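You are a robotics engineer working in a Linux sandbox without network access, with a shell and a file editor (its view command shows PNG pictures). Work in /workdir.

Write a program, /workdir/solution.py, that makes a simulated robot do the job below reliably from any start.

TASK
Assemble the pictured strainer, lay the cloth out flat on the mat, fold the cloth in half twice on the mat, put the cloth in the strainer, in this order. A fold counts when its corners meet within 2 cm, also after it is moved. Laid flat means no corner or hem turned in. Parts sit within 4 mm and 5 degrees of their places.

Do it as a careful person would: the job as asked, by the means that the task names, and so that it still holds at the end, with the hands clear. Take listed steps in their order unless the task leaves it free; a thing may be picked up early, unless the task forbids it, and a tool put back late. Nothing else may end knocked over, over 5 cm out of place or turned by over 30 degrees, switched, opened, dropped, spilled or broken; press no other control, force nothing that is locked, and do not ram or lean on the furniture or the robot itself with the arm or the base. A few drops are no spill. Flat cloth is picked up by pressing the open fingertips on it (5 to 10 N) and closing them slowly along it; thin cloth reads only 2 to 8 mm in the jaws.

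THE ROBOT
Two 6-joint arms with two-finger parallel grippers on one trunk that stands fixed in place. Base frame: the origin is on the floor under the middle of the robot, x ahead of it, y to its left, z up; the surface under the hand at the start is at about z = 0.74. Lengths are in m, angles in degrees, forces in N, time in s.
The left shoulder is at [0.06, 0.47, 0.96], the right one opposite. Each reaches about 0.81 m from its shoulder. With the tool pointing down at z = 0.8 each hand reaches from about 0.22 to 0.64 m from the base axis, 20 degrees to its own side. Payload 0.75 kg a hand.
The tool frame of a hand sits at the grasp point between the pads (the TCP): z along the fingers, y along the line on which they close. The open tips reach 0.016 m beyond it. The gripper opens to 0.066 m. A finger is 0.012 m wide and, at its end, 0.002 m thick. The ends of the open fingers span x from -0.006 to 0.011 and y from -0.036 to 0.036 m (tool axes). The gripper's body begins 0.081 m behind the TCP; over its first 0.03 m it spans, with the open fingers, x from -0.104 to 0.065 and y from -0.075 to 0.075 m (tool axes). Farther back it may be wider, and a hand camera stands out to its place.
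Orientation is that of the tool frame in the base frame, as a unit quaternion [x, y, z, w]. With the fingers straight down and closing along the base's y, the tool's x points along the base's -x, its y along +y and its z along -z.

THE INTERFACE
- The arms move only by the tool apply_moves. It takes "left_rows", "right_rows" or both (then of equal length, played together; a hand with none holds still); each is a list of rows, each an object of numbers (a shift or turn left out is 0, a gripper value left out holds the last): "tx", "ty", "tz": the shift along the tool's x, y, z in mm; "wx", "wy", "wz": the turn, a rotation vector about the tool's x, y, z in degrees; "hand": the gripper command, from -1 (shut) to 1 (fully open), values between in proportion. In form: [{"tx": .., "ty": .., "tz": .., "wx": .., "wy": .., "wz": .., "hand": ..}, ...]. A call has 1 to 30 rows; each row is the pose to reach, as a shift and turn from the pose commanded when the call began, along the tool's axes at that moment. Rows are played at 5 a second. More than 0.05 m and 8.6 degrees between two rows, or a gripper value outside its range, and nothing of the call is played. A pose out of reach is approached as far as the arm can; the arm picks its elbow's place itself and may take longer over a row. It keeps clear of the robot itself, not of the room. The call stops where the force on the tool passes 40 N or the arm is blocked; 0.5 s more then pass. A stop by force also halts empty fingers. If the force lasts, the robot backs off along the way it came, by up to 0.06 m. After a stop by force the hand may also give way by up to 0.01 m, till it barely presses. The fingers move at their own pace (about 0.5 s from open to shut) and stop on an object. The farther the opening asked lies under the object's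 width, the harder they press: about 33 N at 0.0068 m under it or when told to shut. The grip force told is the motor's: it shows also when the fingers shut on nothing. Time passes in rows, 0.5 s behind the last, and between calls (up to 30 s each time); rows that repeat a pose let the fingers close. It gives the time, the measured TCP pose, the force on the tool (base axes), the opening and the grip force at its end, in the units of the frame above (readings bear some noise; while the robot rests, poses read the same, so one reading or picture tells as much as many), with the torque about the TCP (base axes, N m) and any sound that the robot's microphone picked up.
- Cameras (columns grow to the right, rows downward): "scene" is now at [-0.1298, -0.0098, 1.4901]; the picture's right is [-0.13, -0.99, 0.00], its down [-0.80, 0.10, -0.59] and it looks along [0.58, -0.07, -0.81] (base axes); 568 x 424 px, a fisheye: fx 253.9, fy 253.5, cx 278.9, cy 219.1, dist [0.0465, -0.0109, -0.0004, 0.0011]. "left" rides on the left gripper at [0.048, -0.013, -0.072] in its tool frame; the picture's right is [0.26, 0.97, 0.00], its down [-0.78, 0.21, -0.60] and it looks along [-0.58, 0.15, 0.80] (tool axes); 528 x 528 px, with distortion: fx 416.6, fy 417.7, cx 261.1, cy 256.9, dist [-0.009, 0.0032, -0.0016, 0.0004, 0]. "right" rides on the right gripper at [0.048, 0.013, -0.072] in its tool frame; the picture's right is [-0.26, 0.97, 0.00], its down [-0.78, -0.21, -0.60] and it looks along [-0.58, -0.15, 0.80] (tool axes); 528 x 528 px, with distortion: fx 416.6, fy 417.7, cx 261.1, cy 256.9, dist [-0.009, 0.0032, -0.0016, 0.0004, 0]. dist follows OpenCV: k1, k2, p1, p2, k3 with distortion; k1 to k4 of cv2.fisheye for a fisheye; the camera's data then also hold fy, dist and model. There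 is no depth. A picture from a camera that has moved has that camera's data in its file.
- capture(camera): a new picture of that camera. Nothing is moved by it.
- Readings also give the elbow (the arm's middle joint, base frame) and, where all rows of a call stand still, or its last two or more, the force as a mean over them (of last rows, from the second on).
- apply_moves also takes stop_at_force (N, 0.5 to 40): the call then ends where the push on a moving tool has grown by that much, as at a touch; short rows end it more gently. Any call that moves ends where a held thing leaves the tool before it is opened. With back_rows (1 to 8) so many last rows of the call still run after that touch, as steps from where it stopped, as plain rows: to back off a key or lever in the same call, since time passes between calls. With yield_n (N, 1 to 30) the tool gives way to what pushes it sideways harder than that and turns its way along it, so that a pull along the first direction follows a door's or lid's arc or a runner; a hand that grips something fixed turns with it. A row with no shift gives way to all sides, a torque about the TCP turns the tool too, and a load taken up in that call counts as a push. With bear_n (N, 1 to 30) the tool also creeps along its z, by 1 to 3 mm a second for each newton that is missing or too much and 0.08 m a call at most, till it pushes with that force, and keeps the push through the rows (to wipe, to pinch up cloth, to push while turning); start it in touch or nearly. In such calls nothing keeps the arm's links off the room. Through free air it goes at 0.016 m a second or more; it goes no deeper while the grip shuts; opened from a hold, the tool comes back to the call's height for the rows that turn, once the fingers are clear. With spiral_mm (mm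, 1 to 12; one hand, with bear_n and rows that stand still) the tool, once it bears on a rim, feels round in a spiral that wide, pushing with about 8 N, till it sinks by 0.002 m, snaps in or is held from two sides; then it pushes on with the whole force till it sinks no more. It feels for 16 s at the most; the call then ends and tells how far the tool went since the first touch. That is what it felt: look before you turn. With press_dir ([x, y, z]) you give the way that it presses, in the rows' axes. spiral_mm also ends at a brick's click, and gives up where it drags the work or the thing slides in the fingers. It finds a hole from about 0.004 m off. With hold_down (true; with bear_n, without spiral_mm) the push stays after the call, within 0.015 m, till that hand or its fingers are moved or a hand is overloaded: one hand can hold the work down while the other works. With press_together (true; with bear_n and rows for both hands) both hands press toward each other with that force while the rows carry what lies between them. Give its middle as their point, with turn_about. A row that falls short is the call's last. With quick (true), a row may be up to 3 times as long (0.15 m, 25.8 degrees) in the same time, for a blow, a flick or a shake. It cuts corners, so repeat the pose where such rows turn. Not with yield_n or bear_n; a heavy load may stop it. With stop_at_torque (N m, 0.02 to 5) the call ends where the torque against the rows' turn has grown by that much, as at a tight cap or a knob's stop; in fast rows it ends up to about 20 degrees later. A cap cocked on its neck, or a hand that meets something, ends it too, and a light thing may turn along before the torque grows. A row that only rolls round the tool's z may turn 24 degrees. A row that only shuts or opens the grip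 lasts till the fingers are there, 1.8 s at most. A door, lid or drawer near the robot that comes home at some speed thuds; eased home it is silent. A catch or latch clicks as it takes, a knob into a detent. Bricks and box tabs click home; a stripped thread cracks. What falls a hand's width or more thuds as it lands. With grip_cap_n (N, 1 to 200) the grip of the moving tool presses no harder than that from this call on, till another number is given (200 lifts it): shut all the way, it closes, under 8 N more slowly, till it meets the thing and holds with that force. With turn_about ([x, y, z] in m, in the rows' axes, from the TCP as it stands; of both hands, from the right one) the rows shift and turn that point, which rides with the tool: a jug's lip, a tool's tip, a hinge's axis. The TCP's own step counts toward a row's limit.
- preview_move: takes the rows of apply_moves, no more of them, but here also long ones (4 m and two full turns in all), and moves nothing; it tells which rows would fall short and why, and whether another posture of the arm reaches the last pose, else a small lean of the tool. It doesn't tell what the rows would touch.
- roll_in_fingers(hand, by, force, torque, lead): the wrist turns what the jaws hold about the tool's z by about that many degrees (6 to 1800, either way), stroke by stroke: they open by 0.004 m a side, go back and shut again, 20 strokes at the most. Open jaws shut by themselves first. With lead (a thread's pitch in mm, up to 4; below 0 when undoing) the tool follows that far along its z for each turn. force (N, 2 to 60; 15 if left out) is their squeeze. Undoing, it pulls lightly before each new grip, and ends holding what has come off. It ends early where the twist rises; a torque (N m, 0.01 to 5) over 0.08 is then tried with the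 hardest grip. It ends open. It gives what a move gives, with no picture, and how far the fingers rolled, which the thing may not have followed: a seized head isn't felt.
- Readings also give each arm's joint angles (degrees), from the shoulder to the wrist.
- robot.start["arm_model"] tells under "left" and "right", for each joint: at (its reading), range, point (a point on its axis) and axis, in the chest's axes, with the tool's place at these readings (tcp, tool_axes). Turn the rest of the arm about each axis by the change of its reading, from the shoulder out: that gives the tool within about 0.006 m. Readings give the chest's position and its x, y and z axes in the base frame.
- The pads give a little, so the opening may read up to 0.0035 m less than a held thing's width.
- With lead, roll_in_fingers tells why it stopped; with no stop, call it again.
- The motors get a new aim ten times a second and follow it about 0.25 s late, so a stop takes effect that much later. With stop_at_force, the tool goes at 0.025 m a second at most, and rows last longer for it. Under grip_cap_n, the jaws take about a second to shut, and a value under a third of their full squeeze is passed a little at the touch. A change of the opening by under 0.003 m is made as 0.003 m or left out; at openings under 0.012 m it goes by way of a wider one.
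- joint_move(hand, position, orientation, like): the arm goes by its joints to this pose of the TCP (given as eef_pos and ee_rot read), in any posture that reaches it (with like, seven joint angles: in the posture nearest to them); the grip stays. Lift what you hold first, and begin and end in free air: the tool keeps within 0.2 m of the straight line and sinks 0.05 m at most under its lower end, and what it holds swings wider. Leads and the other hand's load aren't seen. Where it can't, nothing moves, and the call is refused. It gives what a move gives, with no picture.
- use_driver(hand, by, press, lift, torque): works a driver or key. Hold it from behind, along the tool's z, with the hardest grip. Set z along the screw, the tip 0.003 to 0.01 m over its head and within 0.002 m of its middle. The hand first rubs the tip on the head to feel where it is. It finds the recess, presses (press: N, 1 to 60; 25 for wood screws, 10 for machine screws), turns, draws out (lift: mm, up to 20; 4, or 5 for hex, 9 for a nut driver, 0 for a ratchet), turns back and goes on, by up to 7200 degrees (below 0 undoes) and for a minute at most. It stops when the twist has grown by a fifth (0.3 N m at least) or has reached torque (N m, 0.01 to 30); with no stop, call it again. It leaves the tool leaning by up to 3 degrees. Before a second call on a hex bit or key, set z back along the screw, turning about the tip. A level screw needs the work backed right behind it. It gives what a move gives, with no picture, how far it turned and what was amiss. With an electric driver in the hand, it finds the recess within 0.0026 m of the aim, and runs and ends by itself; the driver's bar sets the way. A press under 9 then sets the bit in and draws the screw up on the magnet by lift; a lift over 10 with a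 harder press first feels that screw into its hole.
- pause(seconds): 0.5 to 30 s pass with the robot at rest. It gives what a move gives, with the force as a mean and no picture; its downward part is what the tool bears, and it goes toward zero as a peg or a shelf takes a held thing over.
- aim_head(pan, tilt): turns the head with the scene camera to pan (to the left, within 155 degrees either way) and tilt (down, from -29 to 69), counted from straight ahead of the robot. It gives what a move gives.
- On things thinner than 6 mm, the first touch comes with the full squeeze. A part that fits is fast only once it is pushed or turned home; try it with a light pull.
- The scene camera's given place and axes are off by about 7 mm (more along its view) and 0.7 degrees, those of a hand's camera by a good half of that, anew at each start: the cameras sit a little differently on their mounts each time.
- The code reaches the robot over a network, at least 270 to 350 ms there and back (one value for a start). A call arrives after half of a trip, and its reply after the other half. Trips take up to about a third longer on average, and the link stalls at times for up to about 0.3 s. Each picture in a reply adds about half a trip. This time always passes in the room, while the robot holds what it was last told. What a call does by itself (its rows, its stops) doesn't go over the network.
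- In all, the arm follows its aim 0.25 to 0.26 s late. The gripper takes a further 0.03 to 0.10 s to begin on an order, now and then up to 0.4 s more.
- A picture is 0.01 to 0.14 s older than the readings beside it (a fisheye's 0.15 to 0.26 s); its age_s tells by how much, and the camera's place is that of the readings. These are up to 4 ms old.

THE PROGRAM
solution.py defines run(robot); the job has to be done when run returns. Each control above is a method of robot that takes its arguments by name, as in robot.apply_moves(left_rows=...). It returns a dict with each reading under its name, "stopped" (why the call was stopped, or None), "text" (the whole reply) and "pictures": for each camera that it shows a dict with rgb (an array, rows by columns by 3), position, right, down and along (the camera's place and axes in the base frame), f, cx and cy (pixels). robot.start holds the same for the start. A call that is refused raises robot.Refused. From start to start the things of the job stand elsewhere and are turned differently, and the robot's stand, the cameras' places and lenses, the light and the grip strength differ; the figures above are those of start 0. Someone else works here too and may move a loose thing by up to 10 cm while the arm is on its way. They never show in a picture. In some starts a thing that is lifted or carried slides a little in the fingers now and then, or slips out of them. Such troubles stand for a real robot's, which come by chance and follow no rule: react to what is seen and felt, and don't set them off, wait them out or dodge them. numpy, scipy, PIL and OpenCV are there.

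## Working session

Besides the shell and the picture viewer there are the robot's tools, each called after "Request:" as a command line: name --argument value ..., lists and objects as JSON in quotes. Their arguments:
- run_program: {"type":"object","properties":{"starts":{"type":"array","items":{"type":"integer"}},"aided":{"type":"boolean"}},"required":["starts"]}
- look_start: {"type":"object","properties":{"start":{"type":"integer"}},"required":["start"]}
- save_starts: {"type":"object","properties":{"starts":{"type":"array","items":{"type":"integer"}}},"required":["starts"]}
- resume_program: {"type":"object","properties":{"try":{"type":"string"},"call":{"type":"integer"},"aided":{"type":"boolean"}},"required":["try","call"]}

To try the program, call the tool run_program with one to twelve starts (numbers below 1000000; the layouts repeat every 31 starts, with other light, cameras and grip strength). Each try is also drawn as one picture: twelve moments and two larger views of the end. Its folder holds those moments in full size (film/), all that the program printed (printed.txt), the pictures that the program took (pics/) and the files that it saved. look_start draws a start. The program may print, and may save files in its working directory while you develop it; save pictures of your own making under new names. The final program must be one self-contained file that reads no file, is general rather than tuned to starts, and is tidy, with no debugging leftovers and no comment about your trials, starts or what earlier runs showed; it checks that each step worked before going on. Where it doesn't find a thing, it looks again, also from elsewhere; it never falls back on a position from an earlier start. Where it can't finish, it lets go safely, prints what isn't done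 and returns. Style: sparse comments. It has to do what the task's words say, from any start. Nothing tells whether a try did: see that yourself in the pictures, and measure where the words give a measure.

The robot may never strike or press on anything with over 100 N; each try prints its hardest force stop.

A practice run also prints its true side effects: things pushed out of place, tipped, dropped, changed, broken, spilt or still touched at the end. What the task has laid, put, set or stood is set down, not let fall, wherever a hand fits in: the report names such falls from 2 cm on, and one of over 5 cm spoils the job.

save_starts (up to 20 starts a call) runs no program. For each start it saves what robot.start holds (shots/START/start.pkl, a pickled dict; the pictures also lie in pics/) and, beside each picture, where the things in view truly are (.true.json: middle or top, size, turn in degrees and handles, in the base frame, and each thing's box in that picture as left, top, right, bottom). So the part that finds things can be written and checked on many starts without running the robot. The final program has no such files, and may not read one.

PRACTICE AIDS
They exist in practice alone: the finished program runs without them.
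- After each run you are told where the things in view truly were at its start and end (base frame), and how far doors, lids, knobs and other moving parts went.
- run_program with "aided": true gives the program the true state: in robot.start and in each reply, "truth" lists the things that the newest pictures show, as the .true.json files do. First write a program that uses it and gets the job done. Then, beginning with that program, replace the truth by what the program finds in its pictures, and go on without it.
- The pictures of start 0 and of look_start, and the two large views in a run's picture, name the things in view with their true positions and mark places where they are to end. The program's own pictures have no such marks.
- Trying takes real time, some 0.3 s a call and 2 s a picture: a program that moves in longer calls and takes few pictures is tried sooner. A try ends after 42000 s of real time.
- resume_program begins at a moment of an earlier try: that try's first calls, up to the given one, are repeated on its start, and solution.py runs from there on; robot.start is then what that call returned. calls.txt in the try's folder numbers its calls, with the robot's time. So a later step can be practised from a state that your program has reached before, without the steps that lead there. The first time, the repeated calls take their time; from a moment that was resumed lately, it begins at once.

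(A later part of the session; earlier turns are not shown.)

```bash
cd /workdir && wc -l src/*.py && cat src/78_fold.py
```

```text
   212 src/10_core.py
   143 src/15_shapes.py
   378 src/20_arm.py
   138 src/30_calibration.py
   161 src/40_parts.py
   452 src/50_assembly.py
   179 src/60_cloth_vision.py
   355 src/70_cloth.py
   285 src/75_spread.py
   364 src/78_fold.py
   260 src/85_dbg.py
    39 src/90_main.py
  2966 total


# ---------------------------------------------------------------- folding and stowing the cloth

HALF_SIDE, PLEAT = 0.138, 0.015
# Layers are clamped from the side. Open ones are first raised in an arch by the other hand; a fold overhangs the mat's near edge.
OVERHANG = 0.011
ENTRY = 0.02
TWO_LAYERS, FOUR_LAYERS = 0.002, 0.003
# The lower fingertip's way: how far in from the cloth's rim, how high above the table, and the opening. Bite is how much cloth it gets.
Clamp = collections.namedtuple('Clamp', 'under shut bite')
IN_ARCH = Clamp([(-0.085, 0.13, 0.056), (-0.026, 0.011, 0.056), (-0.008, 0.007, 0.056), (0.018, 0.007, 0.056)],
                [(0.018 + 0.006 * s, 0.007 + 0.015 * s, 0.056 * (1 - s)) for s in (0.25, 0.5, 0.7, 0.85, 1)], 0.017)
AT_EDGE = Clamp([(-0.04, 0.13, 0.05), (-0.03, 0.008, 0.05), (-0.016, 0.003, 0.05), (-0.006, 0.0016, 0.05), (0.009, 0.0016, 0.05),
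                 (0.014, 0.006, 0.05), (0.02, 0.01, 0.05)], [(0.02, 0.01 + 0.003 * s, 0.05 * (1 - s)) for s in (0.25, 0.5, 0.7, 0.85, 1)], 0.004)
# Lean, pitch and skew of a hand that reaches in from its side.
ATTITUDES = np.array(list(itertools.product(range(10, 61, 5), range(-20, 41, 5), range(-45, 46, 5))), float)
STRIP_HEADING, CORNER_HEADING = 10, -40


def landing(end, way, length, drag):
    """A way for the fingertips that lays hanging cloth down so that it trails behind them."""
    s = np.linspace(0, 1, 8)[:, None]
    path = end - way * (length + drag) * (1 - s) + UP * (length - 0.004) * (1 - 0.25 * s - 0.75 * s ** 2.5)
    return [path[0] + UP * 0.03, *path]


def sideways(arm, point, roll, lean, pitch, skew):
    """The pose of a hand that reaches in from its side, with the fingers above each other, rolled over away from the robot."""
    R = spin(-arm.side * skew) @ tool_down(0, lean, -90 * arm.side) @ turn(-UP * arm.side * np.radians(roll)) @ turn([0, np.radians(pitch), 0])
    return pose(point - R[:, 2] * TIP, R)


def is_folded(sight, times, ease):
    """Whether the footprint is that of the cloth folded once or twice with its edges together, give or take ease."""
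    if not sight.found:
        return False
    _, sides, stray = sight.rectangle()
    dbg('folded?', times, sight.area, np.round(sides * 1000), stray)  # DBG
    short, long = np.sort(sides).reshape(2, 2)
    if times == 1:
        return np.abs(short - 0.1375).max() < 0.0095 + ease and np.abs(long - 0.276).max() < 0.014 + ease and stray < 0.0155 + ease
    return np.abs(sides - 0.1405).max() < 0.0125 + ease and stray < 0.0135 + ease


class Laundry(Spreading):
    def __init__(self, rig, mat, sieve):
        super().__init__(rig, mat, sieve)
        # The strip lies as far from the strainer as the right hand reaches.
        y = self.middle[1]
        self.strip_y = y + (-0.045 - 0.18 * y) + (spin(STRIP_HEADING) @ [SIDE / 2, SIDE / 4, 0])[1]
        # Where the free corners of the folded cloth were left.
        self.loose = None
        self.last_seen = None

    def see(self, place, radius):
        self.last_seen = self.find(place, radius)
        dbg_layers('seen', self)  # DBG
        return self.last_seen

    def find_strainer(self):
        rig, known = self.rig, self.sieve
        for lean in (-18, 0):
            views = rig.look_at(rig.right, known[:3, 3] + UP * 0.036, 0, lean, 0.38, -0.2)
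            seen = find_sieve(views, known[:3, 3], known[2, 3]) if views else None
            if seen is not None:
                dbg('strainer', mm(difference(seen, known)))  # DBG
                self.note_strainer(pose(seen[:3, 3], spin(wrap(heading(seen[:, 0]) - heading(known[:, 0]), 90)) @ known[:3, :3]))
                return True
        return False

    def edge_x(self, y):
        return apply(self.mat, [-MAT_HALF, y - self.middle[1], 0])[0]

    # ------------------------------------------------------------ clamping

    def clamp_route(self, arm, rim, clamp):
        """Poses that slide the lower finger under the rim and bring the other down on it; also the hand's skew."""
        for lean, skew in itertools.product((55, 50, 45, 40), range(0, 26, 5)):
            across = spin(-arm.side * skew) @ [0, -arm.side * np.cos(np.radians(lean)), np.sin(np.radians(lean))]
            poses = [sideways(arm, at(rim, TABLE + z) - self.mat[:3, 1] * arm.side * inward + across * (width / 2 + 0.002), 0, lean, 0, skew)
                     for inward, z, width in clamp.under + clamp.shut]
            if all(arm.reach(T, margin=2) is not None and self.crowding(T) < 0.9 for T in poses):
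                dbg('clamp', arm.name, lean, skew, tips(poses[-1]))  # DBG
                return poses, skew
        raise Failed('the hands do not reach the cloth\'s rim')

    def squeeze(self, arm, route, marks):
        path = self.rig.lines({arm: route}, 0.05)[arm]
        return self.rig.play({arm: path}, {arm: np.interp(np.linspace(0, len(marks) - 1, len(path)), range(len(marks)), [mark[2] for mark in marks])})

    def back_out(self, arm, route, clamp):
        self.rig.holding = [other for other in self.rig.holding if other is not arm]
        self.squeeze(arm, route[-2:len(clamp.under) - 2:-1], clamp.shut[-2::-1] + clamp.under[-1:])
        self.rig.follow({arm: route[len(clamp.under) - 2:0:-1]}, 0.012)

    def clamp(self, arm, route, clamp, least):
        """Clamp the rim from the route's second pose on. A hand that reads less than all layers lets go and backs out again."""
        rig, under = self.rig, len(clamp.under)
        for lift in (0, 0.001, 0.002):
            rig.settle([arm], 0.0015, 0.7, 2)
            if self.creep({arm: [shifted(T, UP * lift) for T in route[2:under]]}):
                dbg_layers('under', self); DBG['pics_on'] and rig.look(arm)  # DBG
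                self.squeeze(arm, route[under:], clamp.shut)
                dbg_layers('clamped', self); dbg_bite(self, arm); DBG['pics_on'] and rig.look(arm)  # DBG
                if not rig.stopped and arm.width > least:
                    rig.holding.append(arm)
                    return True
                self.back_out(arm, route, clamp)
                break
            rig.follow({arm: route[1:2]}, 0.012)
        dbg_layers('backed out', self)  # DBG
        return False

    def clamp_in_arch(self, corner, inward, route, least):
        """The left hand pushes the layers up into an arch that runs to the corner, and the right one clamps them there."""
        rig, left = self.rig, self.rig.left
        pinch = Pinch(corner + inward * 0.043, heading(inward) + 90, 0.054, gap=0.025)
        options = sorted((option for flip in (90, -90) for option in self.grips(left, pinch, flip)), key=lambda option: option[0])
        clear = ((T, self.way_up({left: T})) for _, T, _ in options if all(hand_gap(T, S) > 0.012 for S in route[1:]))
        T, above = next(((T, above[left]) for T, above in clear if above), (None, None))
        if T is None:
            raise Failed('the hands do not reach the cloth\'s corner')
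        dbg('arch', int(norm(upright(T)[0])), np.round(T[:3, 0], 1))  # DBG
        rig.go({left: above[-1], rig.right: route[0]}, {left: pinch.opening, rig.right: IN_ARCH.under[0][2]})
        done = rig.follow({left: [backed(T, 0.016)], rig.right: route[1:2]}, 0.022) and self.gather({left: pinch}, {left: T})
        dbg_layers('arched', self); DBG['pics_on'] and rig.look(rig.right)  # DBG
        done = done and self.clamp(rig.right, route, IN_ARCH, least)
        rig.move(left, shifted(left.tool(), UP * 0.002), width=pinch.gap + 0.008)
        rig.follow({left: [backed(T, 0.04), above[-1]]}, 0.02)
        if not done:
            rig.follow({rig.right: route[:1]}, 0.02)
        dbg_layers('handed', self)  # DBG
        return done

    def clamp_at_edge(self, route):
        rig, left = self.rig, self.rig.left
        for deeper in (0, 0.007, 0.014):
            poses = [shifted(T, -self.mat[:3, 1] * deeper) for T in route]
            rig.go({left: poses[0]}, AT_EDGE.under[0][2]) if not deeper else None
            if rig.follow({left: poses[1:2]}, 0.02) and self.clamp(left, poses, AT_EDGE, FIRM):
                return True
        rig.follow({left: route[:1]}, 0.02)
        return False

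    def unclamp(self, routes):
        """Open a little on the way to the first poses, draw the fingers out to the second, and rise through the rest."""
        rig = self.rig
        dbg_layers('laid', self); DBG['pics_on'] and rig.look(list(routes)[0])  # DBG
        rig.holding = []
        paths = rig.lines(part(routes, 0, 1), 0.003)
        rig.play(paths, {arm: np.linspace(0, 0.016, len(path) + 1)[1:] for arm, path in paths.items()})
        dbg_layers('opened', self)  # DBG
        rig.follow(part(routes, 1, 2), 0.008)
        dbg_layers('left', self)  # DBG
        rig.follow(part(routes, 2), 0.018)
        dbg_layers('released', self)  # DBG

    # ------------------------------------------------------------ first fold

    def fold_once(self, sight, strip):
        """Lift the cloth by a pleat in each hand, so that both halves hang, and lay it down with the fold toward the robot."""
        rig, quad = self.rig, sight.rectangle()[0]
        ends = [near + unit(far - near) * min(norm(far - near) / 2, HALF_SIDE) for near, far in (quad[[0, 3]], quad[[1, 2]])]
        along, middle = unit(ends[0] - ends[1]), np.mean(ends, 0)
        pinches = {arm: Pinch(end - along * arm.side * 0.025, heading(along) + 90, 0.04) for arm, end in zip(rig.arms, ends)}
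        path = landing(strip - AWAY * (SIDE / 4 - PLEAT) + UP * 0.009, -AWAY, HALF_SIDE - PLEAT, 0.025)
        path = [middle + UP * 0.04, *np.linspace(at(middle, path[0][2]), path[0], 4), *path[1:]]
        swings = np.clip((np.arange(len(path)) - 1) / 3, 0, 1) * wrap(90 - heading(along))
        routes = {arm: [p + spin(s) @ (pinch.spot - middle) for p, s in zip(path, swings)] for arm, pinch in pinches.items()}
        turns = dict.fromkeys(pinches, swings)
        poses = self.choose(pinches, routes, turns)[1]
        if not poses:
            raise Failed('the hands do not reach across the cloth')
        dbg_mark(self, quad)  # DBG
        if not (self.pinch(pinches, poses) and self.carry(part(routes, 0, 2), step=0.018) and self.carry(part(routes, 2, 5), part(turns, 2, 5), 0.018)):
            return False
        rig.rest(0.8)
        dbg_layers('lifted', self)  # DBG
        return self.lay(part(routes, 5), -AWAY, SWEEP)

    # ------------------------------------------------------------ second fold

    def strip_errors(self, quad):
        """How far the strip must be shifted and turned to lie along x, with the fold to the left and its near end over the mat's edge."""
        middle = quad.mean(0)
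        lengthwise = max(quad[0] + quad[3] - quad[1] - quad[2], quad[2] + quad[3] - quad[0] - quad[1], key=norm) / 2
        swing = (STRIP_HEADING - heading(lengthwise) + 135) % 180 - 135
        return at([self.edge_x(self.strip_y) - OVERHANG + norm(lengthwise) / 2, self.strip_y] - middle[:2], 0), swing

    def turn_strip(self, sight):
        quad = sight.quad()
        middle, (shift, swing) = quad.mean(0), self.strip_errors(quad)
        along = toward(STRIP_HEADING - swing)
        offset = along * 0.075 + spin(90) @ along * 0.025
        inside = AWAY * 0.035 * min(1, abs(swing) / 45)
        count = int(abs(swing) / 15) + 2
        middles = np.r_[np.linspace(middle, middle + shift + inside, count), [middle + shift + inside / 2, middle + shift]]
        dbg('turn strip', mm(shift), swing)  # DBG
        return self.draw({self.rig.left: middle + offset, self.rig.right: middle - offset}, middles, np.r_[np.linspace(0, swing, count), swing, swing])

    def rolling_route(self, arm, points, rolls, leans, skews, joints):
        """Poses through the points, as near to the wanted attitudes as the arm and the strainer allow."""
        poses, attitude = [], np.array([leans[0], 0, skews[0]])
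        for point, roll, lean, skew in zip(points, rolls, leans, skews):
            costs = np.abs(ATTITUDES - [lean, 0, skew]).sum(1) + ((ATTITUDES - attitude) ** 2).sum(1) / 25
            for attitude in ATTITUDES[np.argsort(costs)[:700]]:
                T = sideways(arm, point, roll, *attitude)
                q = arm.reach(T, margin=2) if self.crowding(T) < 0.7 else None
                if q is not None and q[4] > 0.3 and np.abs(q - joints).max() < 1.3:
                    break
            else:
                dbg('no side pose', arm.name, point, roll)  # DBG
                return None
            dbg('side', arm.name, point, int(roll), attitude, np.degrees(q).round()) if os.environ.get('LEGS') else None  # DBG
            poses, joints = poses + [T], q
        return poses

    def turnover(self, arm, start, skew, end, bite):
        """Poses that roll the clamped corner over and take the fingertips to the end, and then the hand away."""
        first, last = tips(start), at(end, MAT_TOP + 0.016)
        s = np.array([0.08, 0.18, 0.3, 0.42, 0.54, 0.66, 0.78, 0.9, 1])
        arc = first + (last - first) * s[:, None] + np.sin(np.pi * s)[:, None] * UP * 0.095
        away = last + [(0, arm.side * y, z) for y, z in ((-0.003, 0.005), (bite + 0.008, 0.006), (bite + 0.014, 0.03), (bite + 0.014, 0.07), (bite + 0.014, 0.11))]
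        for roll in (180, 165, 150):
            rolls = roll * np.r_[s + 0.08 * np.sin(2 * np.pi * s), 1, 1, 0.9, 0.8, 0.7]
            leans, skews = [60] * 7 + [55, 50, 50, 50, 45, 40, 35], np.r_[skew + (5 - skew) * s, [5] * 5]
            route = self.rolling_route(arm, np.r_[arc, away], rolls, leans, skews, arm.reach(start, margin=0))
            if route:
                dbg('turnover', arm.name, roll, int(heading(route[-6][:3, 2])), int(norm(upright(route[-6])[0])))  # DBG
                return route
        raise Failed('the hands do not reach across the cloth')

    def fold_again(self, sight, least):
        """Clamp the strip's near corners and lay them on its far ones."""
        rig, quad = self.rig, sight.quad()
        clamps, routes = {}, {}
        inside = max(0, self.edge_x(quad[1][1]) - 0.008 - (quad[1] + unit(quad[0] - quad[1]) * 0.05)[0])
        for arm, (near, far), clamp in zip(rig.arms, (quad[[0, 3]], quad[[1, 2]]), (AT_EDGE, IN_ARCH)):
            along = unit(far - near)
            inset = self.edge_x(near[1]) - 0.008 - near[0] if clamp is AT_EDGE else ENTRY + inside
            clamps[arm], skew = self.clamp_route(arm, near + along * inset, clamp)
            end = far - along * inset + spin(-90 * arm.side) @ along * clamp.bite
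            routes[arm] = self.turnover(arm, clamps[arm][-1], skew, end, clamp.bite)
        if not self.clamp_in_arch(quad[1] + along * inside, spin(45) @ along, clamps[rig.right], least):
            return False
        if not self.clamp_at_edge(clamps[rig.left]):
            self.back_out(rig.right, clamps[rig.right], IN_ARCH)
            return False
        if not rig.follow(part(routes, 0, -5), 0.014):
            return False
        rig.settle(rig.arms, 0.002, 1, 2)
        self.unclamp(part(routes, -5))
        return True

    def pat(self, sight):
        """Press the stack of free corners down."""
        quad = sight.quad()
        outward = unit(quad[2] - quad.mean(0))
        stroke = Pinch(quad[2] - outward * 0.02, heading(outward), 0, slack=90, press=5)
        return self.smooth({min(self.rig.arms, key=lambda arm: norm(arm.shoulder - quad[2])): stroke}, 0.013)

    def fold_twice(self, sight, ease):
        """Returns the sight of the folded cloth, or None if it has to be laid flat again."""
        strip = self.place - AWAY * 0.03
        done = self.attempt(self.fold_once, sight, strip)
        sight = self.see(strip, 0.17 if done else 0.19)
        self.loose = sight.quad()[3] if done else None
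        tolerance = 1
        for _ in range(7):
            if not is_folded(sight, 1, ease):
                break
            shift, swing = self.strip_errors(sight.quad())
            dbg('strip errors', mm(shift), swing)  # DBG
            if max(abs(shift[0]) / 0.006, abs(shift[1]) / 0.012, abs(swing) / 4) < tolerance:
                done, tolerance = self.attempt(self.fold_again, sight, TWO_LAYERS - ease / 20), 0.5
                sight = self.see(sight.middle + AWAY * 0.068, 0.12) if done else self.see(sight.middle, 0.17)
            else:
                self.attempt(self.turn_strip, sight)
                sight, tolerance = self.see(sight.middle + shift, 0.17), max(tolerance, 0.75) + 0.25
            self.loose, ease = sight.quad()[2], max(ease, 0.003)
        if sight.area > 0.36:
            return None
        self.attempt(self.pat, sight)
        return self.see(sight.middle, 0.12)

    # ------------------------------------------------------------ stowing

    def sliding_route(self, arm, spot, place, swing, yaw):
        """Cost and poses that draw the open fingertips from the spot to the place, turning them by swing."""
        poses, cost, lean, joints = [], 0, 0, None
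        for share in np.linspace(0, 1, 3 + int(abs(swing) / 25)):
            for lean in sorted(range(-28, 29, 4), key=lambda a: abs(a) + 0.5 * abs(a - lean)):
                T = standing(at(spot + (place - spot) * share ** 2, MAT_TOP + 0.004), tool_down(yaw + swing * share, lean), 0)
                q = arm.reach(T, margin=3)
                if q is not None and (joints is None or np.abs(q - joints).max() < 1) and self.crowding(T) < 0.5:
                    break
            else:
                return np.inf, arm, None
            poses, cost, joints = poses + [T], cost + abs(lean), q
        return cost, arm, poses

    def slide(self, spot, place, swing):
        options = (self.sliding_route(arm, spot, place, swing, yaw) for arm in self.rig.arms for yaw in range(0, 360, 20))
        for cost, arm, poses in sorted(options, key=lambda option: option[0]):
            if poses and self.way_up({arm: poses[0]}) and self.way_up({arm: poses[-1]}):
                dbg('slide', arm.name, cost, spot, place, swing)  # DBG
                return self.drag({arm: poses}, FULL_OPEN)
        raise Failed('the hands do not reach across the cloth')

    def way_into_sieve(self, start, skew):
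        """Poses that lay the cloth, hanging from its far right corner, along a diagonal of the sieve, and then take the hand away."""
        arm, first, bite = self.rig.right, tips(start), IN_ARCH.bite
        way = toward(-45 + wrap(heading(self.sieve[:, 0]), 90))
        path = landing(self.sieve[:3, 3] + way * 0.065 + UP * (MESH_HEIGHT + 0.016), way, 0.168, 0.015)
        points = [first + [-0.005, 0.005, 0.03], first + [-0.03, 0.03, 0.12], at(first + [-0.05, 0.04, 0], path[0][2]), path[0] + UP * 0.02, *path[1:]]
        points += [path[-1] + (0, y, z) for y, z in ((0.002, 0.004), (-bite - 0.004, 0.016), (-bite - 0.01, 0.04), (-bite - 0.01, 0.11))]
        skews = np.interp(range(len(points)), [1, 3], [skew, 5])
        route = self.rolling_route(arm, points, 0 * skews, [50, 45] + [40] * (len(points) - 2), skews, arm.reach(start, margin=0))
        if not route:
            raise Failed('the hand does not reach into the strainer')
        return route

    def lift_into_sieve(self, sight, least):
        """Clamp the stack of free corners, and lay the cloth that hangs from it into the sieve."""
        rig, arm, inward = self.rig, self.rig.right, unit(sight.quad().mean(0) - self.loose)
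        clamp, skew = self.clamp_route(arm, self.loose + spin(45) @ inward * ENTRY, IN_ARCH)
        routes = {arm: self.way_into_sieve(clamp[-1], skew)}
        dbg('leans', [int(norm(upright(T)[0])) for T in routes[arm]], int(heading(routes[arm][-5][:3, 2])))  # DBG
        if not self.clamp_in_arch(self.loose, inward, clamp, least):
            return False
        rig.park(rig.left)
        if not rig.follow(part(routes, 0, 4), 0.018):
            return False
        rig.rest(0.8)
        dbg_layers('hung', self); DBG['pics_on'] and rig.look()  # DBG
        if not (self.has_cloth() and rig.follow(part(routes, 4, -4), 0.016) and self.has_cloth()):
            return False
        self.unclamp(part(routes, -4))
        return True

    def stow(self, sight, ease):
        """Turn the folded cloth's free corners to the right hand and lift it by them into the sieve. True if it was let go there."""
        for _ in range(7):
            quad = sight.quad()
            middle, self.loose = quad.mean(0), min(quad, key=lambda p: norm(p - self.loose))
            if not is_folded(sight, 2, ease):
                return False
            swing = wrap(CORNER_HEADING - heading(self.loose - middle))
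            place, ease = at([0.38, self.middle[1] + 0.04], MAT_TOP), max(ease, 0.003)
            dbg('packet errors', mm(place - middle), swing)  # DBG
            if abs(swing) < 12 and norm(place - middle) < 0.025:
                if self.attempt(self.lift_into_sieve, sight, FOUR_LAYERS - ease / 20):
                    return True
                place = middle
            elif self.attempt(self.slide, middle, place, swing):
                self.loose = place + spin(swing) @ (self.loose - middle)
            sight = self.see(place, 0.12)
        return False

    def lies_in_sieve(self):
        sight = self.see(self.sieve[:3, 3], 0.12)
        dbg('in sieve', square_distance(self.sieve, sight.outline).max(), sight.area, is_folded(sight, 2, 0))  # DBG
        return square_distance(self.sieve, sight.outline).max() < 0.108 and 0.19 < sight.area < 0.34
```

```bash
cd /workdir && cat src/70_cloth.py
```

```text
# ---------------------------------------------------------------- handling the cloth

PRESS = 6.0
EMPTY = 0.0007
FIRM = 0.0014
LEANS = np.array([np.zeros(3)] + [toward(way) * size for size in range(4, 62, 4) for way in range(0, 360, 30)])
# The open fingertips close along a heading and meet at the spot, while the hand slides that way by so much.
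# Slack is how far the heading may be changed; another try is made so much farther along it.
Pinch = collections.namedtuple('Pinch', 'spot closing opening slide slack creep press gap', defaults=(0, 0, 0, PRESS, 0))
# Letting go: the hands' lean, how far they open, how far they then sweep on, and how far they rise while opening.
Release = collections.namedtuple('Release', 'lean opening sweep lift')
PLAIN, LOW, SWEEP = Release(0, 0.03, 0, 0), Release(0, 0.04, 0, -0.007), Release(30, 0.016, 0.028, 0.005)


def upright(T):
    """A tool's lean, as a rotation vector in degrees, and its orientation without it."""
    lean = unit(np.cross(T[:3, 2], UP)) * np.degrees(np.arccos(min(1, -T[2, 2])))
    return lean, turn(-np.radians(lean)) @ T[:3, :3]


def pairings(options):
    """Choices of one (cost, poses...) for each arm in which the arms keep apart: their costs and first poses, cheapest first."""
    for choice in sorted(itertools.product(*options.values()), key=lambda c: sum(option[0] for option in c)):
        poses = {arm: option[1] for arm, option in zip(options, choice)}
        if len(choice) == 1 or (all(hand_gap(A, B) > 0.011 for A, B in zip(choice[0][1:], choice[1][1:]))
                                and arm_gap({arm: arm.reach(T, margin=-3) for arm, T in poses.items()}) > 0.008):
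            yield sum(option[0] for option in choice), poses


def together(options):
    return next(pairings(options), (np.inf, None))


def part(routes, first, end=None):
    return {arm: route[first:end] for arm, route in routes.items()}


def stage(routes, index):
    return {arm: route[index] for arm, route in routes.items()}


def standing(point, R, opening):
    """The pose in which the lowest edge of the fingertips is as high as the point below their middle."""
    return pose(point + UP * (0.006 * abs(R[2, 0]) + opening / 2 * abs(R[2, 1])) - R[:, 2] * TIP, R)


class Handling:
    """Looking at, pinching, carrying and releasing cloth with one hand or both."""

    def __init__(self, rig, mat, sieve):
        self.rig, self.mat = rig, mat
        self.middle = mat[:3, 3]
        self.note_strainer(sieve)

    def note_strainer(self, sieve):
        dish = sieve @ inverse(SIEVE_SEAT)
        self.sieve = sieve
        self.obstacles = [(DISH, dish), (SIEVE, sieve)] + [(RAIL, dish @ seat) for seat in RAIL_SEATS]

    def ground(self, p):
        if square_distance(self.sieve, p) < 0.101:
            return self.sieve[2, 3] + MESH_HEIGHT
        return MAT_TOP if square_distance(self.mat, p) < MAT_HALF else TABLE

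    def crowding(self, T):
        """A cost for a hand close to the strainer, the table or what stands behind the mat; infinite if too close."""
        body = apply(T, HAND.points)
        low = body[body[:, 2] < 0.85]
        room = body[body[:, 0] > 0.22, 2].min(initial=1) - MAT_TOP + 0.005
        if len(low):
            room = min([room] + [shape.distance(S, low) for shape, S in self.obstacles])
        behind = body[body[:, 1] < self.middle[1] + 0.3] - self.middle
        beyond = (behind[:, 0] - MAT_HALF - 0.15 * behind[:, 2]).max(initial=0)
        return np.inf if room < 0.003 else 100 * (max(0, 0.012 - room) + beyond)

    # ------------------------------------------------------------ looking

    def viewpoints(self, arm, centre, radius, yaws):
        """Costs and poses from which the hand camera sees a circle on the table, steeply and whole."""
        marks = centre + np.array([toward(way) * radius * size for way in range(0, 360, 30) for size in (0.6, 1)])
        found = []
        for yaw, lean, row in itertools.product(yaws, range(-18, 31, 6), (-0.2, -0.1, 0)):
            T = arm.viewpoint(centre, tool_down(yaw, lean), 0.12 + 1.7 * radius, row)
            if T[2, 3] > SAFE_HEIGHT + 0.05 and arm.reach(T, margin=4) is not None:
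                own = apply(inverse(T @ arm.mount), marks)
                seen = View.sample(~arm.fingers, own[:, :2] / own[:, 2:] * arm.lens[0] + arm.lens[1])
                found.append((lean / 20 + 10 * (1 - seen.mean()) + self.crowding(T), T))
        return sorted(found, key=lambda option: option[0])[:20]

    def look(self, centre, radius=0.19):
        """Two pictures of the cloth's place: one from each free hand, or both from the hand that gets there."""
        centre = at(centre, self.ground(centre))
        options = {arm: self.viewpoints(arm, centre, radius, arm.bearing(centre) * np.array([1, 0.6, 0.2]))
                   for arm in self.rig.arms if arm not in self.rig.holding}
        options = {arm: found for arm, found in options.items() if found}
        if len(options) == 2 and abs(centre[1]) < 0.2 and together(options)[1]:
            self.rig.go(together(options)[1])
            return Sight([self.rig.look(arm) for arm in options], centre)
        views = []
        for arm in sorted(options, key=lambda arm: options[arm][0][0] - arm.side * centre[1] * 10)[:1]:
            turned = [] if self.rig.holding else -arm.side * np.array([55, 43])
            for found in (options[arm], self.viewpoints(arm, centre, radius, turned)):
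                for _, T in found[:1]:
                    self.rig.go({arm: T})
                    views.append(self.rig.look(arm))
        if not views:
            raise Failed('no hand camera gets to see the cloth')
        return Sight(views, centre)

    def find(self, guess=None, radius=0.19):
        """A sight of the whole cloth."""
        def places():
            if guess is not None:
                yield guess
            self.rig.park()
            yield from cloth_places(self.rig.look())
            yield from (self.middle + [dx, dy, 0] for dx, dy in ((0.08, 0.33), (0, 0), (-0.05, -0.325), (0, 0.55)))

        for place in places():
            with contextlib.suppress(Failed):
                sight = self.look(place, radius)
                if sight.found and not sight.whole:
                    sight = self.look(sight.middle, 0.22)
                if sight.found:
                    return sight
        raise Failed('the cloth was not found')

    # ------------------------------------------------------------ planning

    def grips(self, arm, pinch, flip):
        """Costs and tool poses for the pinch, with the hand camera on one side of the closing line."""
        found, others = [], [other.tool(other.goal) for other in self.rig.holding]
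        for swerve, lean in itertools.product(np.arange(-pinch.slack, pinch.slack + 1, 15), range(-44, 45, 4)):
            closing = pinch.closing + swerve
            end = standing(at(pinch.spot, self.ground(pinch.spot)), tool_down(closing + flip, lean), pinch.opening)
            T = shifted(end, -toward(pinch.closing) * pinch.slide)
            if all(arm.reach(S, margin=2) is not None for S in (T, backed(T, 0.05), end)) and all(hand_gap(T, S) > 0.015 for S in others):
                cost = abs(swerve) / 15 + abs(lean) / 20 + abs(wrap(closing + flip - arm.bearing(pinch.spot))) / 120 + self.crowding(T)
                found += [(cost, T, end)] * bool(cost < np.inf and self.crowding(end) < np.inf)
        return found

    def holds(self, arm, point, before, swing, lean):
        """Costs and poses with the fingertips at point that follow the pose before, turned by swing and leaned as wanted."""
        leaned, R = upright(before)
        roll = arm.reach(before, margin=-3)[5]
        twists = (0, 9, -9) if abs(roll) > 2.6 else (0,)
        costs = norm(LEANS - lean) / 10 + (norm(LEANS - leaned) / 12) ** 2
        for i, twist in itertools.product(np.argsort(costs), twists):
            S = turn(np.radians(LEANS[i])) @ spin(swing + twist) @ R
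            T = pose(point - S[:, 2] * TIP, S)
            joints = arm.reach(T, margin=2)
            if joints is not None and abs(joints[5] - roll) < 2.8 and self.crowding(T) < 2:
                yield costs[i] + abs(twist) / 10, T, nudged(before, difference(T, before) / 2)

    def plan(self, poses, routes, turns=None, lean=0):
        """Cost and routes of poses that take the fingertips through the points, turning them about the vertical by so many degrees."""
        begin = {arm: arm.reach(T, margin=-3) for arm, T in poses.items()}
        if any(q is None for q in begin.values()):
            return np.inf, None
        total, legs = 0, []
        for i in range(len(next(iter(routes.values())))):
            for count in (1, 20, 90):
                cost, leg = together({arm: list(itertools.islice(self.holds(
                    arm, np.array(routes[arm][i], float), T, np.diff(turns[arm], prepend=0)[i] if turns else 0, lean), count))
                    for arm, T in poses.items()})
                if leg:
                    break
            else:
                dbg('no leg', i, [routes[arm][i] for arm in routes]) if os.environ.get('LEGS') else None  # DBG
                return np.inf, None
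            total, poses, legs = total + cost, leg, legs + [leg]
        planned = {arm: [leg[arm] for leg in legs] for arm in poses}
        try:
            self.rig.lines(planned, 0.03, begin)
        except Failed:
            return np.inf, None
        return total / len(legs), planned

    def choose(self, pinches, routes=None, turns=None):
        """The cost and the poses of the best way to make the pinches and then follow the routes."""
        options = {(arm, flip): self.grips(arm, pinch, flip) for arm, pinch in pinches.items() for flip in (90, -90)}
        best = np.inf, None
        for flips in itertools.product((90, -90), repeat=len(pinches)):
            for cost, poses in itertools.islice(pairings({arm: options[arm, flip] for arm, flip in zip(pinches, flips)}), 0, 12, 4):
                if cost < best[0] and self.way_up(poses):
                    cost += self.plan(poses, routes, turns)[0] if routes else 0
                    best = min(best, (cost, poses), key=lambda b: b[0])
                    if cost < np.inf:
                        break
        return best

    # ------------------------------------------------------------ touching

    def way_up(self, poses, sweep=np.zeros(3)):
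        """Routes that take the hands from these poses, after a level sweep, up to a safe height."""
        routes = {}
        for arm, T in poses.items():
            p, back = tips(T) + sweep, at(-T[:3, 2], 0)
            routes[arm] = [p, p + back * 0.02 + UP * 0.035, at(p + back * 0.06, max(SAFE_HEIGHT, p[2] + 0.06))][0 if sweep.any() else 1:]
        return self.plan(poses, routes)[1]

    def come_down(self, poses, ends, openings):
        """Bring the hands from above, the way they would leave the poses, to the ends; a hand that has no part makes room."""
        rig, above = self.rig, self.way_up(poses)
        if not above:
            raise Failed('the hands do not get down to the cloth')
        if len(poses) + len(rig.holding) == 1:
            rig.park(rig.other(*poses))
        rig.go(stage(above, -1), openings)
        return rig.follow({arm: [above[arm][0], T] for arm, T in ends.items()}, 0.025)

    def pinch(self, pinches, poses, least=FIRM, tries=3, most=FULL_OPEN):
        """Come down on the cloth and pinch it; a hand that gets too little tries again, wider. True if every hand holds some.

        A hand that reads more than most has caught several layers: it tries again, narrower.
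        """
        rig, arms = self.rig, list(poses)
        self.come_down(poses, {arm: backed(T, 0.016) for arm, T in poses.items()}, {arm: pinches[arm].opening for arm in arms})
        rig.holding += arms
        for left in reversed(range(tries)):
            if rig.stopped or not self.gather(pinches, poses):
                return False
            if max(arm.width for arm in arms) > most:
                wider, most = -0.012, FULL_OPEN
            else:
                wider, arms = 0.012, [arm for arm in arms if arm.width < least]
            if not arms or not left:
                break
            pinches = {arm: pinches[arm]._replace(spot=pinches[arm].spot + toward(pinches[arm].closing) * pinches[arm].creep,
                                                  opening=min(pinches[arm].opening + wider, FULL_OPEN)) for arm in arms}
            poses = {arm: shifted(poses[arm], toward(pinches[arm].closing) * pinches[arm].creep) for arm in arms}
            rig.follow({arm: [shifted(arm.tool(arm.goal), UP * 0.004)] for arm in arms}, widths=dict.fromkeys(arms, 0.02))
            rig.follow({arm: [backed(T, 0.016)] for arm, T in poses.items()}, 0.008, widths={arm: pinches[arm].opening for arm in arms})
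        return self.has_cloth()

    def smooth(self, strokes, height):
        """Stroke outward over a corner with each shut hand, at that height, press it down and draw it on by the stroke's slide."""
        poses = self.choose(strokes)[1]
        if not poses:
            raise Failed('the hands do not reach the cloth\'s corners')
        begin = {arm: shifted(T, UP * height - toward(strokes[arm].closing) * 0.03) for arm, T in poses.items()}
        done = (self.come_down(begin, begin, 0.0) and self.rig.follow({arm: [shifted(T, UP * height)] for arm, T in poses.items()}, 0.008)
                and self.gather(strokes, poses))
        self.withdraw(list(poses))
        return done

    def creep(self, routes):
        """Follow the routes in short moves, taking out after each what the joints have lagged."""
        paths = self.rig.lines(routes, 0.0075)
        for i in range(len(next(iter(paths.values())))):
            if not self.rig.play(part(paths, i, i + 1), stop_at_force=25):
                return False
            dbg('creep', [(mm(difference(arm.tool(), arm.tool(arm.goal)))[:3].tolist(), dbg_lower_tip(arm)) for arm in paths])  # DBG
            for arm in paths:
                arm.bias = arm.bias + 0.7 * np.clip(arm.goal - arm.q, -0.02, 0.02)
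        return True

    def drag(self, routes, opening):
        """Press the fingertips on the cloth at the first poses and draw it through the others, making up for the arms' lag."""
        rig, arms, begin = self.rig, list(routes), stage(routes, 0)
        done = self.come_down(begin, {arm: shifted(T, UP * 0.016) for arm, T in begin.items()}, opening)
        rig.settle(arms, 0.002, 1, 2)
        lead = dict.fromkeys(arms, np.zeros(3))
        for i in [*range(len(routes[arms[0]])), -1]:
            poses = stage(routes, i)
            done = done and rig.follow({arm: [shifted(T, lead[arm])] for arm, T in poses.items()}, 0.008, forces=dict.fromkeys(arms, -4.5 * UP))
            lead = {arm: np.clip(lead[arm] + 0.5 * at(tips(T) - tips(arm.tool()), 0), -0.015, 0.015) for arm, T in poses.items()}
            dbg('drawn', i, [(mm(tips(arm.tool()) - tips(T)).tolist(), last_force(arm)) for arm, T in poses.items()]); dbg_layers('D', self)  # DBG
        rig.follow({arm: [shifted(arm.tool(), UP * z) for z in (0.002, 0.02)] for arm in arms}, 0.01)
        self.withdraw(arms)
        return done

    def draw(self, spots, middles, swings):
        """Draw the cloth with a shut hand on each spot, so that its middle passes through the points, turned by the swings."""
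        pinches = {arm: Pinch(spot, heading(spot - middles[0]), 0, slack=90) for arm, spot in spots.items()}
        points = {arm: [at(p + spin(s) @ (spot - middles[0]), MAT_TOP + 0.008) for p, s in zip(middles[1:], swings[1:])] for arm, spot in spots.items()}
        turns = dict.fromkeys(spots, swings[1:])
        poses = self.choose(pinches, points, turns)[1]
        if not poses:
            raise Failed('the hands do not reach across the cloth')
        routes = self.plan(poses, points, turns)[1]
        dbg('draw', [[int(norm(upright(T)[0])) for T in [poses[arm]] + route] for arm, route in routes.items()])  # DBG
        return self.drag({arm: [standing(at(tips(T), MAT_TOP + 0.002), T[:3, :3], 0.004) for T in [poses[arm]] + route] for arm, route in routes.items()}, 0.0)

    def gather(self, pinches, poses):
        """Press the open fingertips down and close them slowly."""
        rig, arms = self.rig, list(poses)
        rig.settle(arms, 0.002, 1, 2)
        if not rig.follow({arm: [shifted(T, -UP * 0.001)] for arm, T in poses.items()}, 0.006):
            return False
        rig.play({arm: [arm.goal] * 2 for arm in arms}, None, {arm: np.outer([0.5, 1], -pinches[arm].press * UP) for arm in arms})
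        dbg('pressed', [(arm.name, mm(difference(arm.tool(), T)), last_force(arm), np.round(T[:3, 0], 1), int(norm(upright(T)[0]))) for arm, T in poses.items()])  # DBG
        shares = np.linspace(0, 1, 6)[1:]
        slides = {arm: toward(pinches[arm].closing) * pinches[arm].slide for arm in arms}
        routes = {arm: [shifted(T, slides[arm] * s) for s in shares] for arm, T in poses.items()}
        forces = {arm: 50 * slides[arm] - pinches[arm].press * UP for arm in arms}
        widths = {arm: pinch.opening + (pinch.gap - pinch.opening) * shares for arm, pinch in pinches.items()}
        done = rig.play(rig.lines(routes, 0.05), widths, forces)
        if not done and 'left the tool' in rig.stopped:
            # A first wrinkle that slips from between the fingers ends the call early.
            done = rig.follow(part(routes, -1), widths={arm: widths[arm][-1] for arm in arms}, forces=forces)
        dbg('pinched', [(arm.name, arm.width, mm(difference(arm.tool(), routes[arm][-1]))[:3]) for arm in arms], [round(pinches[arm].opening * 1000) for arm in arms])  # DBG
        return done

    def has_cloth(self):
        return not self.rig.stopped and all(arm.width > EMPTY for arm in self.rig.holding)

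    def held_at(self):
        return {arm: tips(arm.tool(arm.goal)) for arm in self.rig.holding}

    def carry(self, routes, turns=None, step=0.025, lean=0):
        """Take the fingertips through the routes. True if the cloth is still held at the end."""
        planned = self.plan({arm: arm.tool(arm.goal) for arm in routes}, routes, turns, lean)[1]
        if not planned:
            raise Failed('the hands do not reach the cloth\'s place')
        self.rig.follow(planned, step)
        return self.has_cloth()

    def release(self, style=PLAIN, way=np.zeros(3), keep=()):
        """Open while the hands move along way, which unrolls the pinched hem, and rise. The arms in keep hold on."""
        rig = self.rig
        poses, rig.holding = {arm: arm.tool(arm.goal) for arm in rig.holding if arm not in keep}, list(keep)
        way = way * (style.sweep > 0)
        ends = self.plan(poses, {arm: [tips(T) + way * style.opening / 2 + UP * style.lift] for arm, T in poses.items()})[1]
        paths = rig.lines({arm: [nudged(T, difference(ends[arm][0] if ends else T, T) * s) for s in (1 / 3, 2 / 3, 1)] for arm, T in poses.items()}, 0.05)
        rig.play(paths, {arm: np.linspace(0, style.opening, len(path) + 1)[1:] for arm, path in paths.items()})
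        self.withdraw(list(poses), way * style.sweep)

    def withdraw(self, arms, sweep=np.zeros(3)):
        poses = {arm: arm.tool(arm.goal) for arm in arms}
        straight = {arm: [shifted(T, UP * 0.1)] for arm, T in poses.items()}
        self.rig.follow(self.way_up(poses, sweep) or self.way_up(poses) or straight, 0.018)

    def put_down(self):
        """Lower whatever the hands still hold, and let go."""
        points = self.held_at()
        with contextlib.suppress(Failed):
            if max(p[2] for p in points.values()) > MAT_TOP + 0.03:
                low = {arm: np.clip(at(p, 0), self.middle + [-0.12, -0.12, 0.02], self.middle + [0.1, 0.35, 0.02]) for arm, p in points.items()}
                self.carry({arm: [at(low[arm], p[2]), low[arm]] for arm, p in points.items()})
        self.release()

    def attempt(self, step, *arguments):
        """Run a step; what it leaves in the hands is put down. True if it came to its end."""
        done = False
        dbg_time(); dbg('STEP', step.__name__)  # DBG
        with contextlib.suppress(Failed, self.rig.robot.Refused):
            step = dbg_trouble(step)  # DBG
            done = step(*arguments)
        if self.rig.holding:
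            self.put_down()
        dbg('DONE', step.__name__, done, dbg_widths(self))  # DBG
        return done
```

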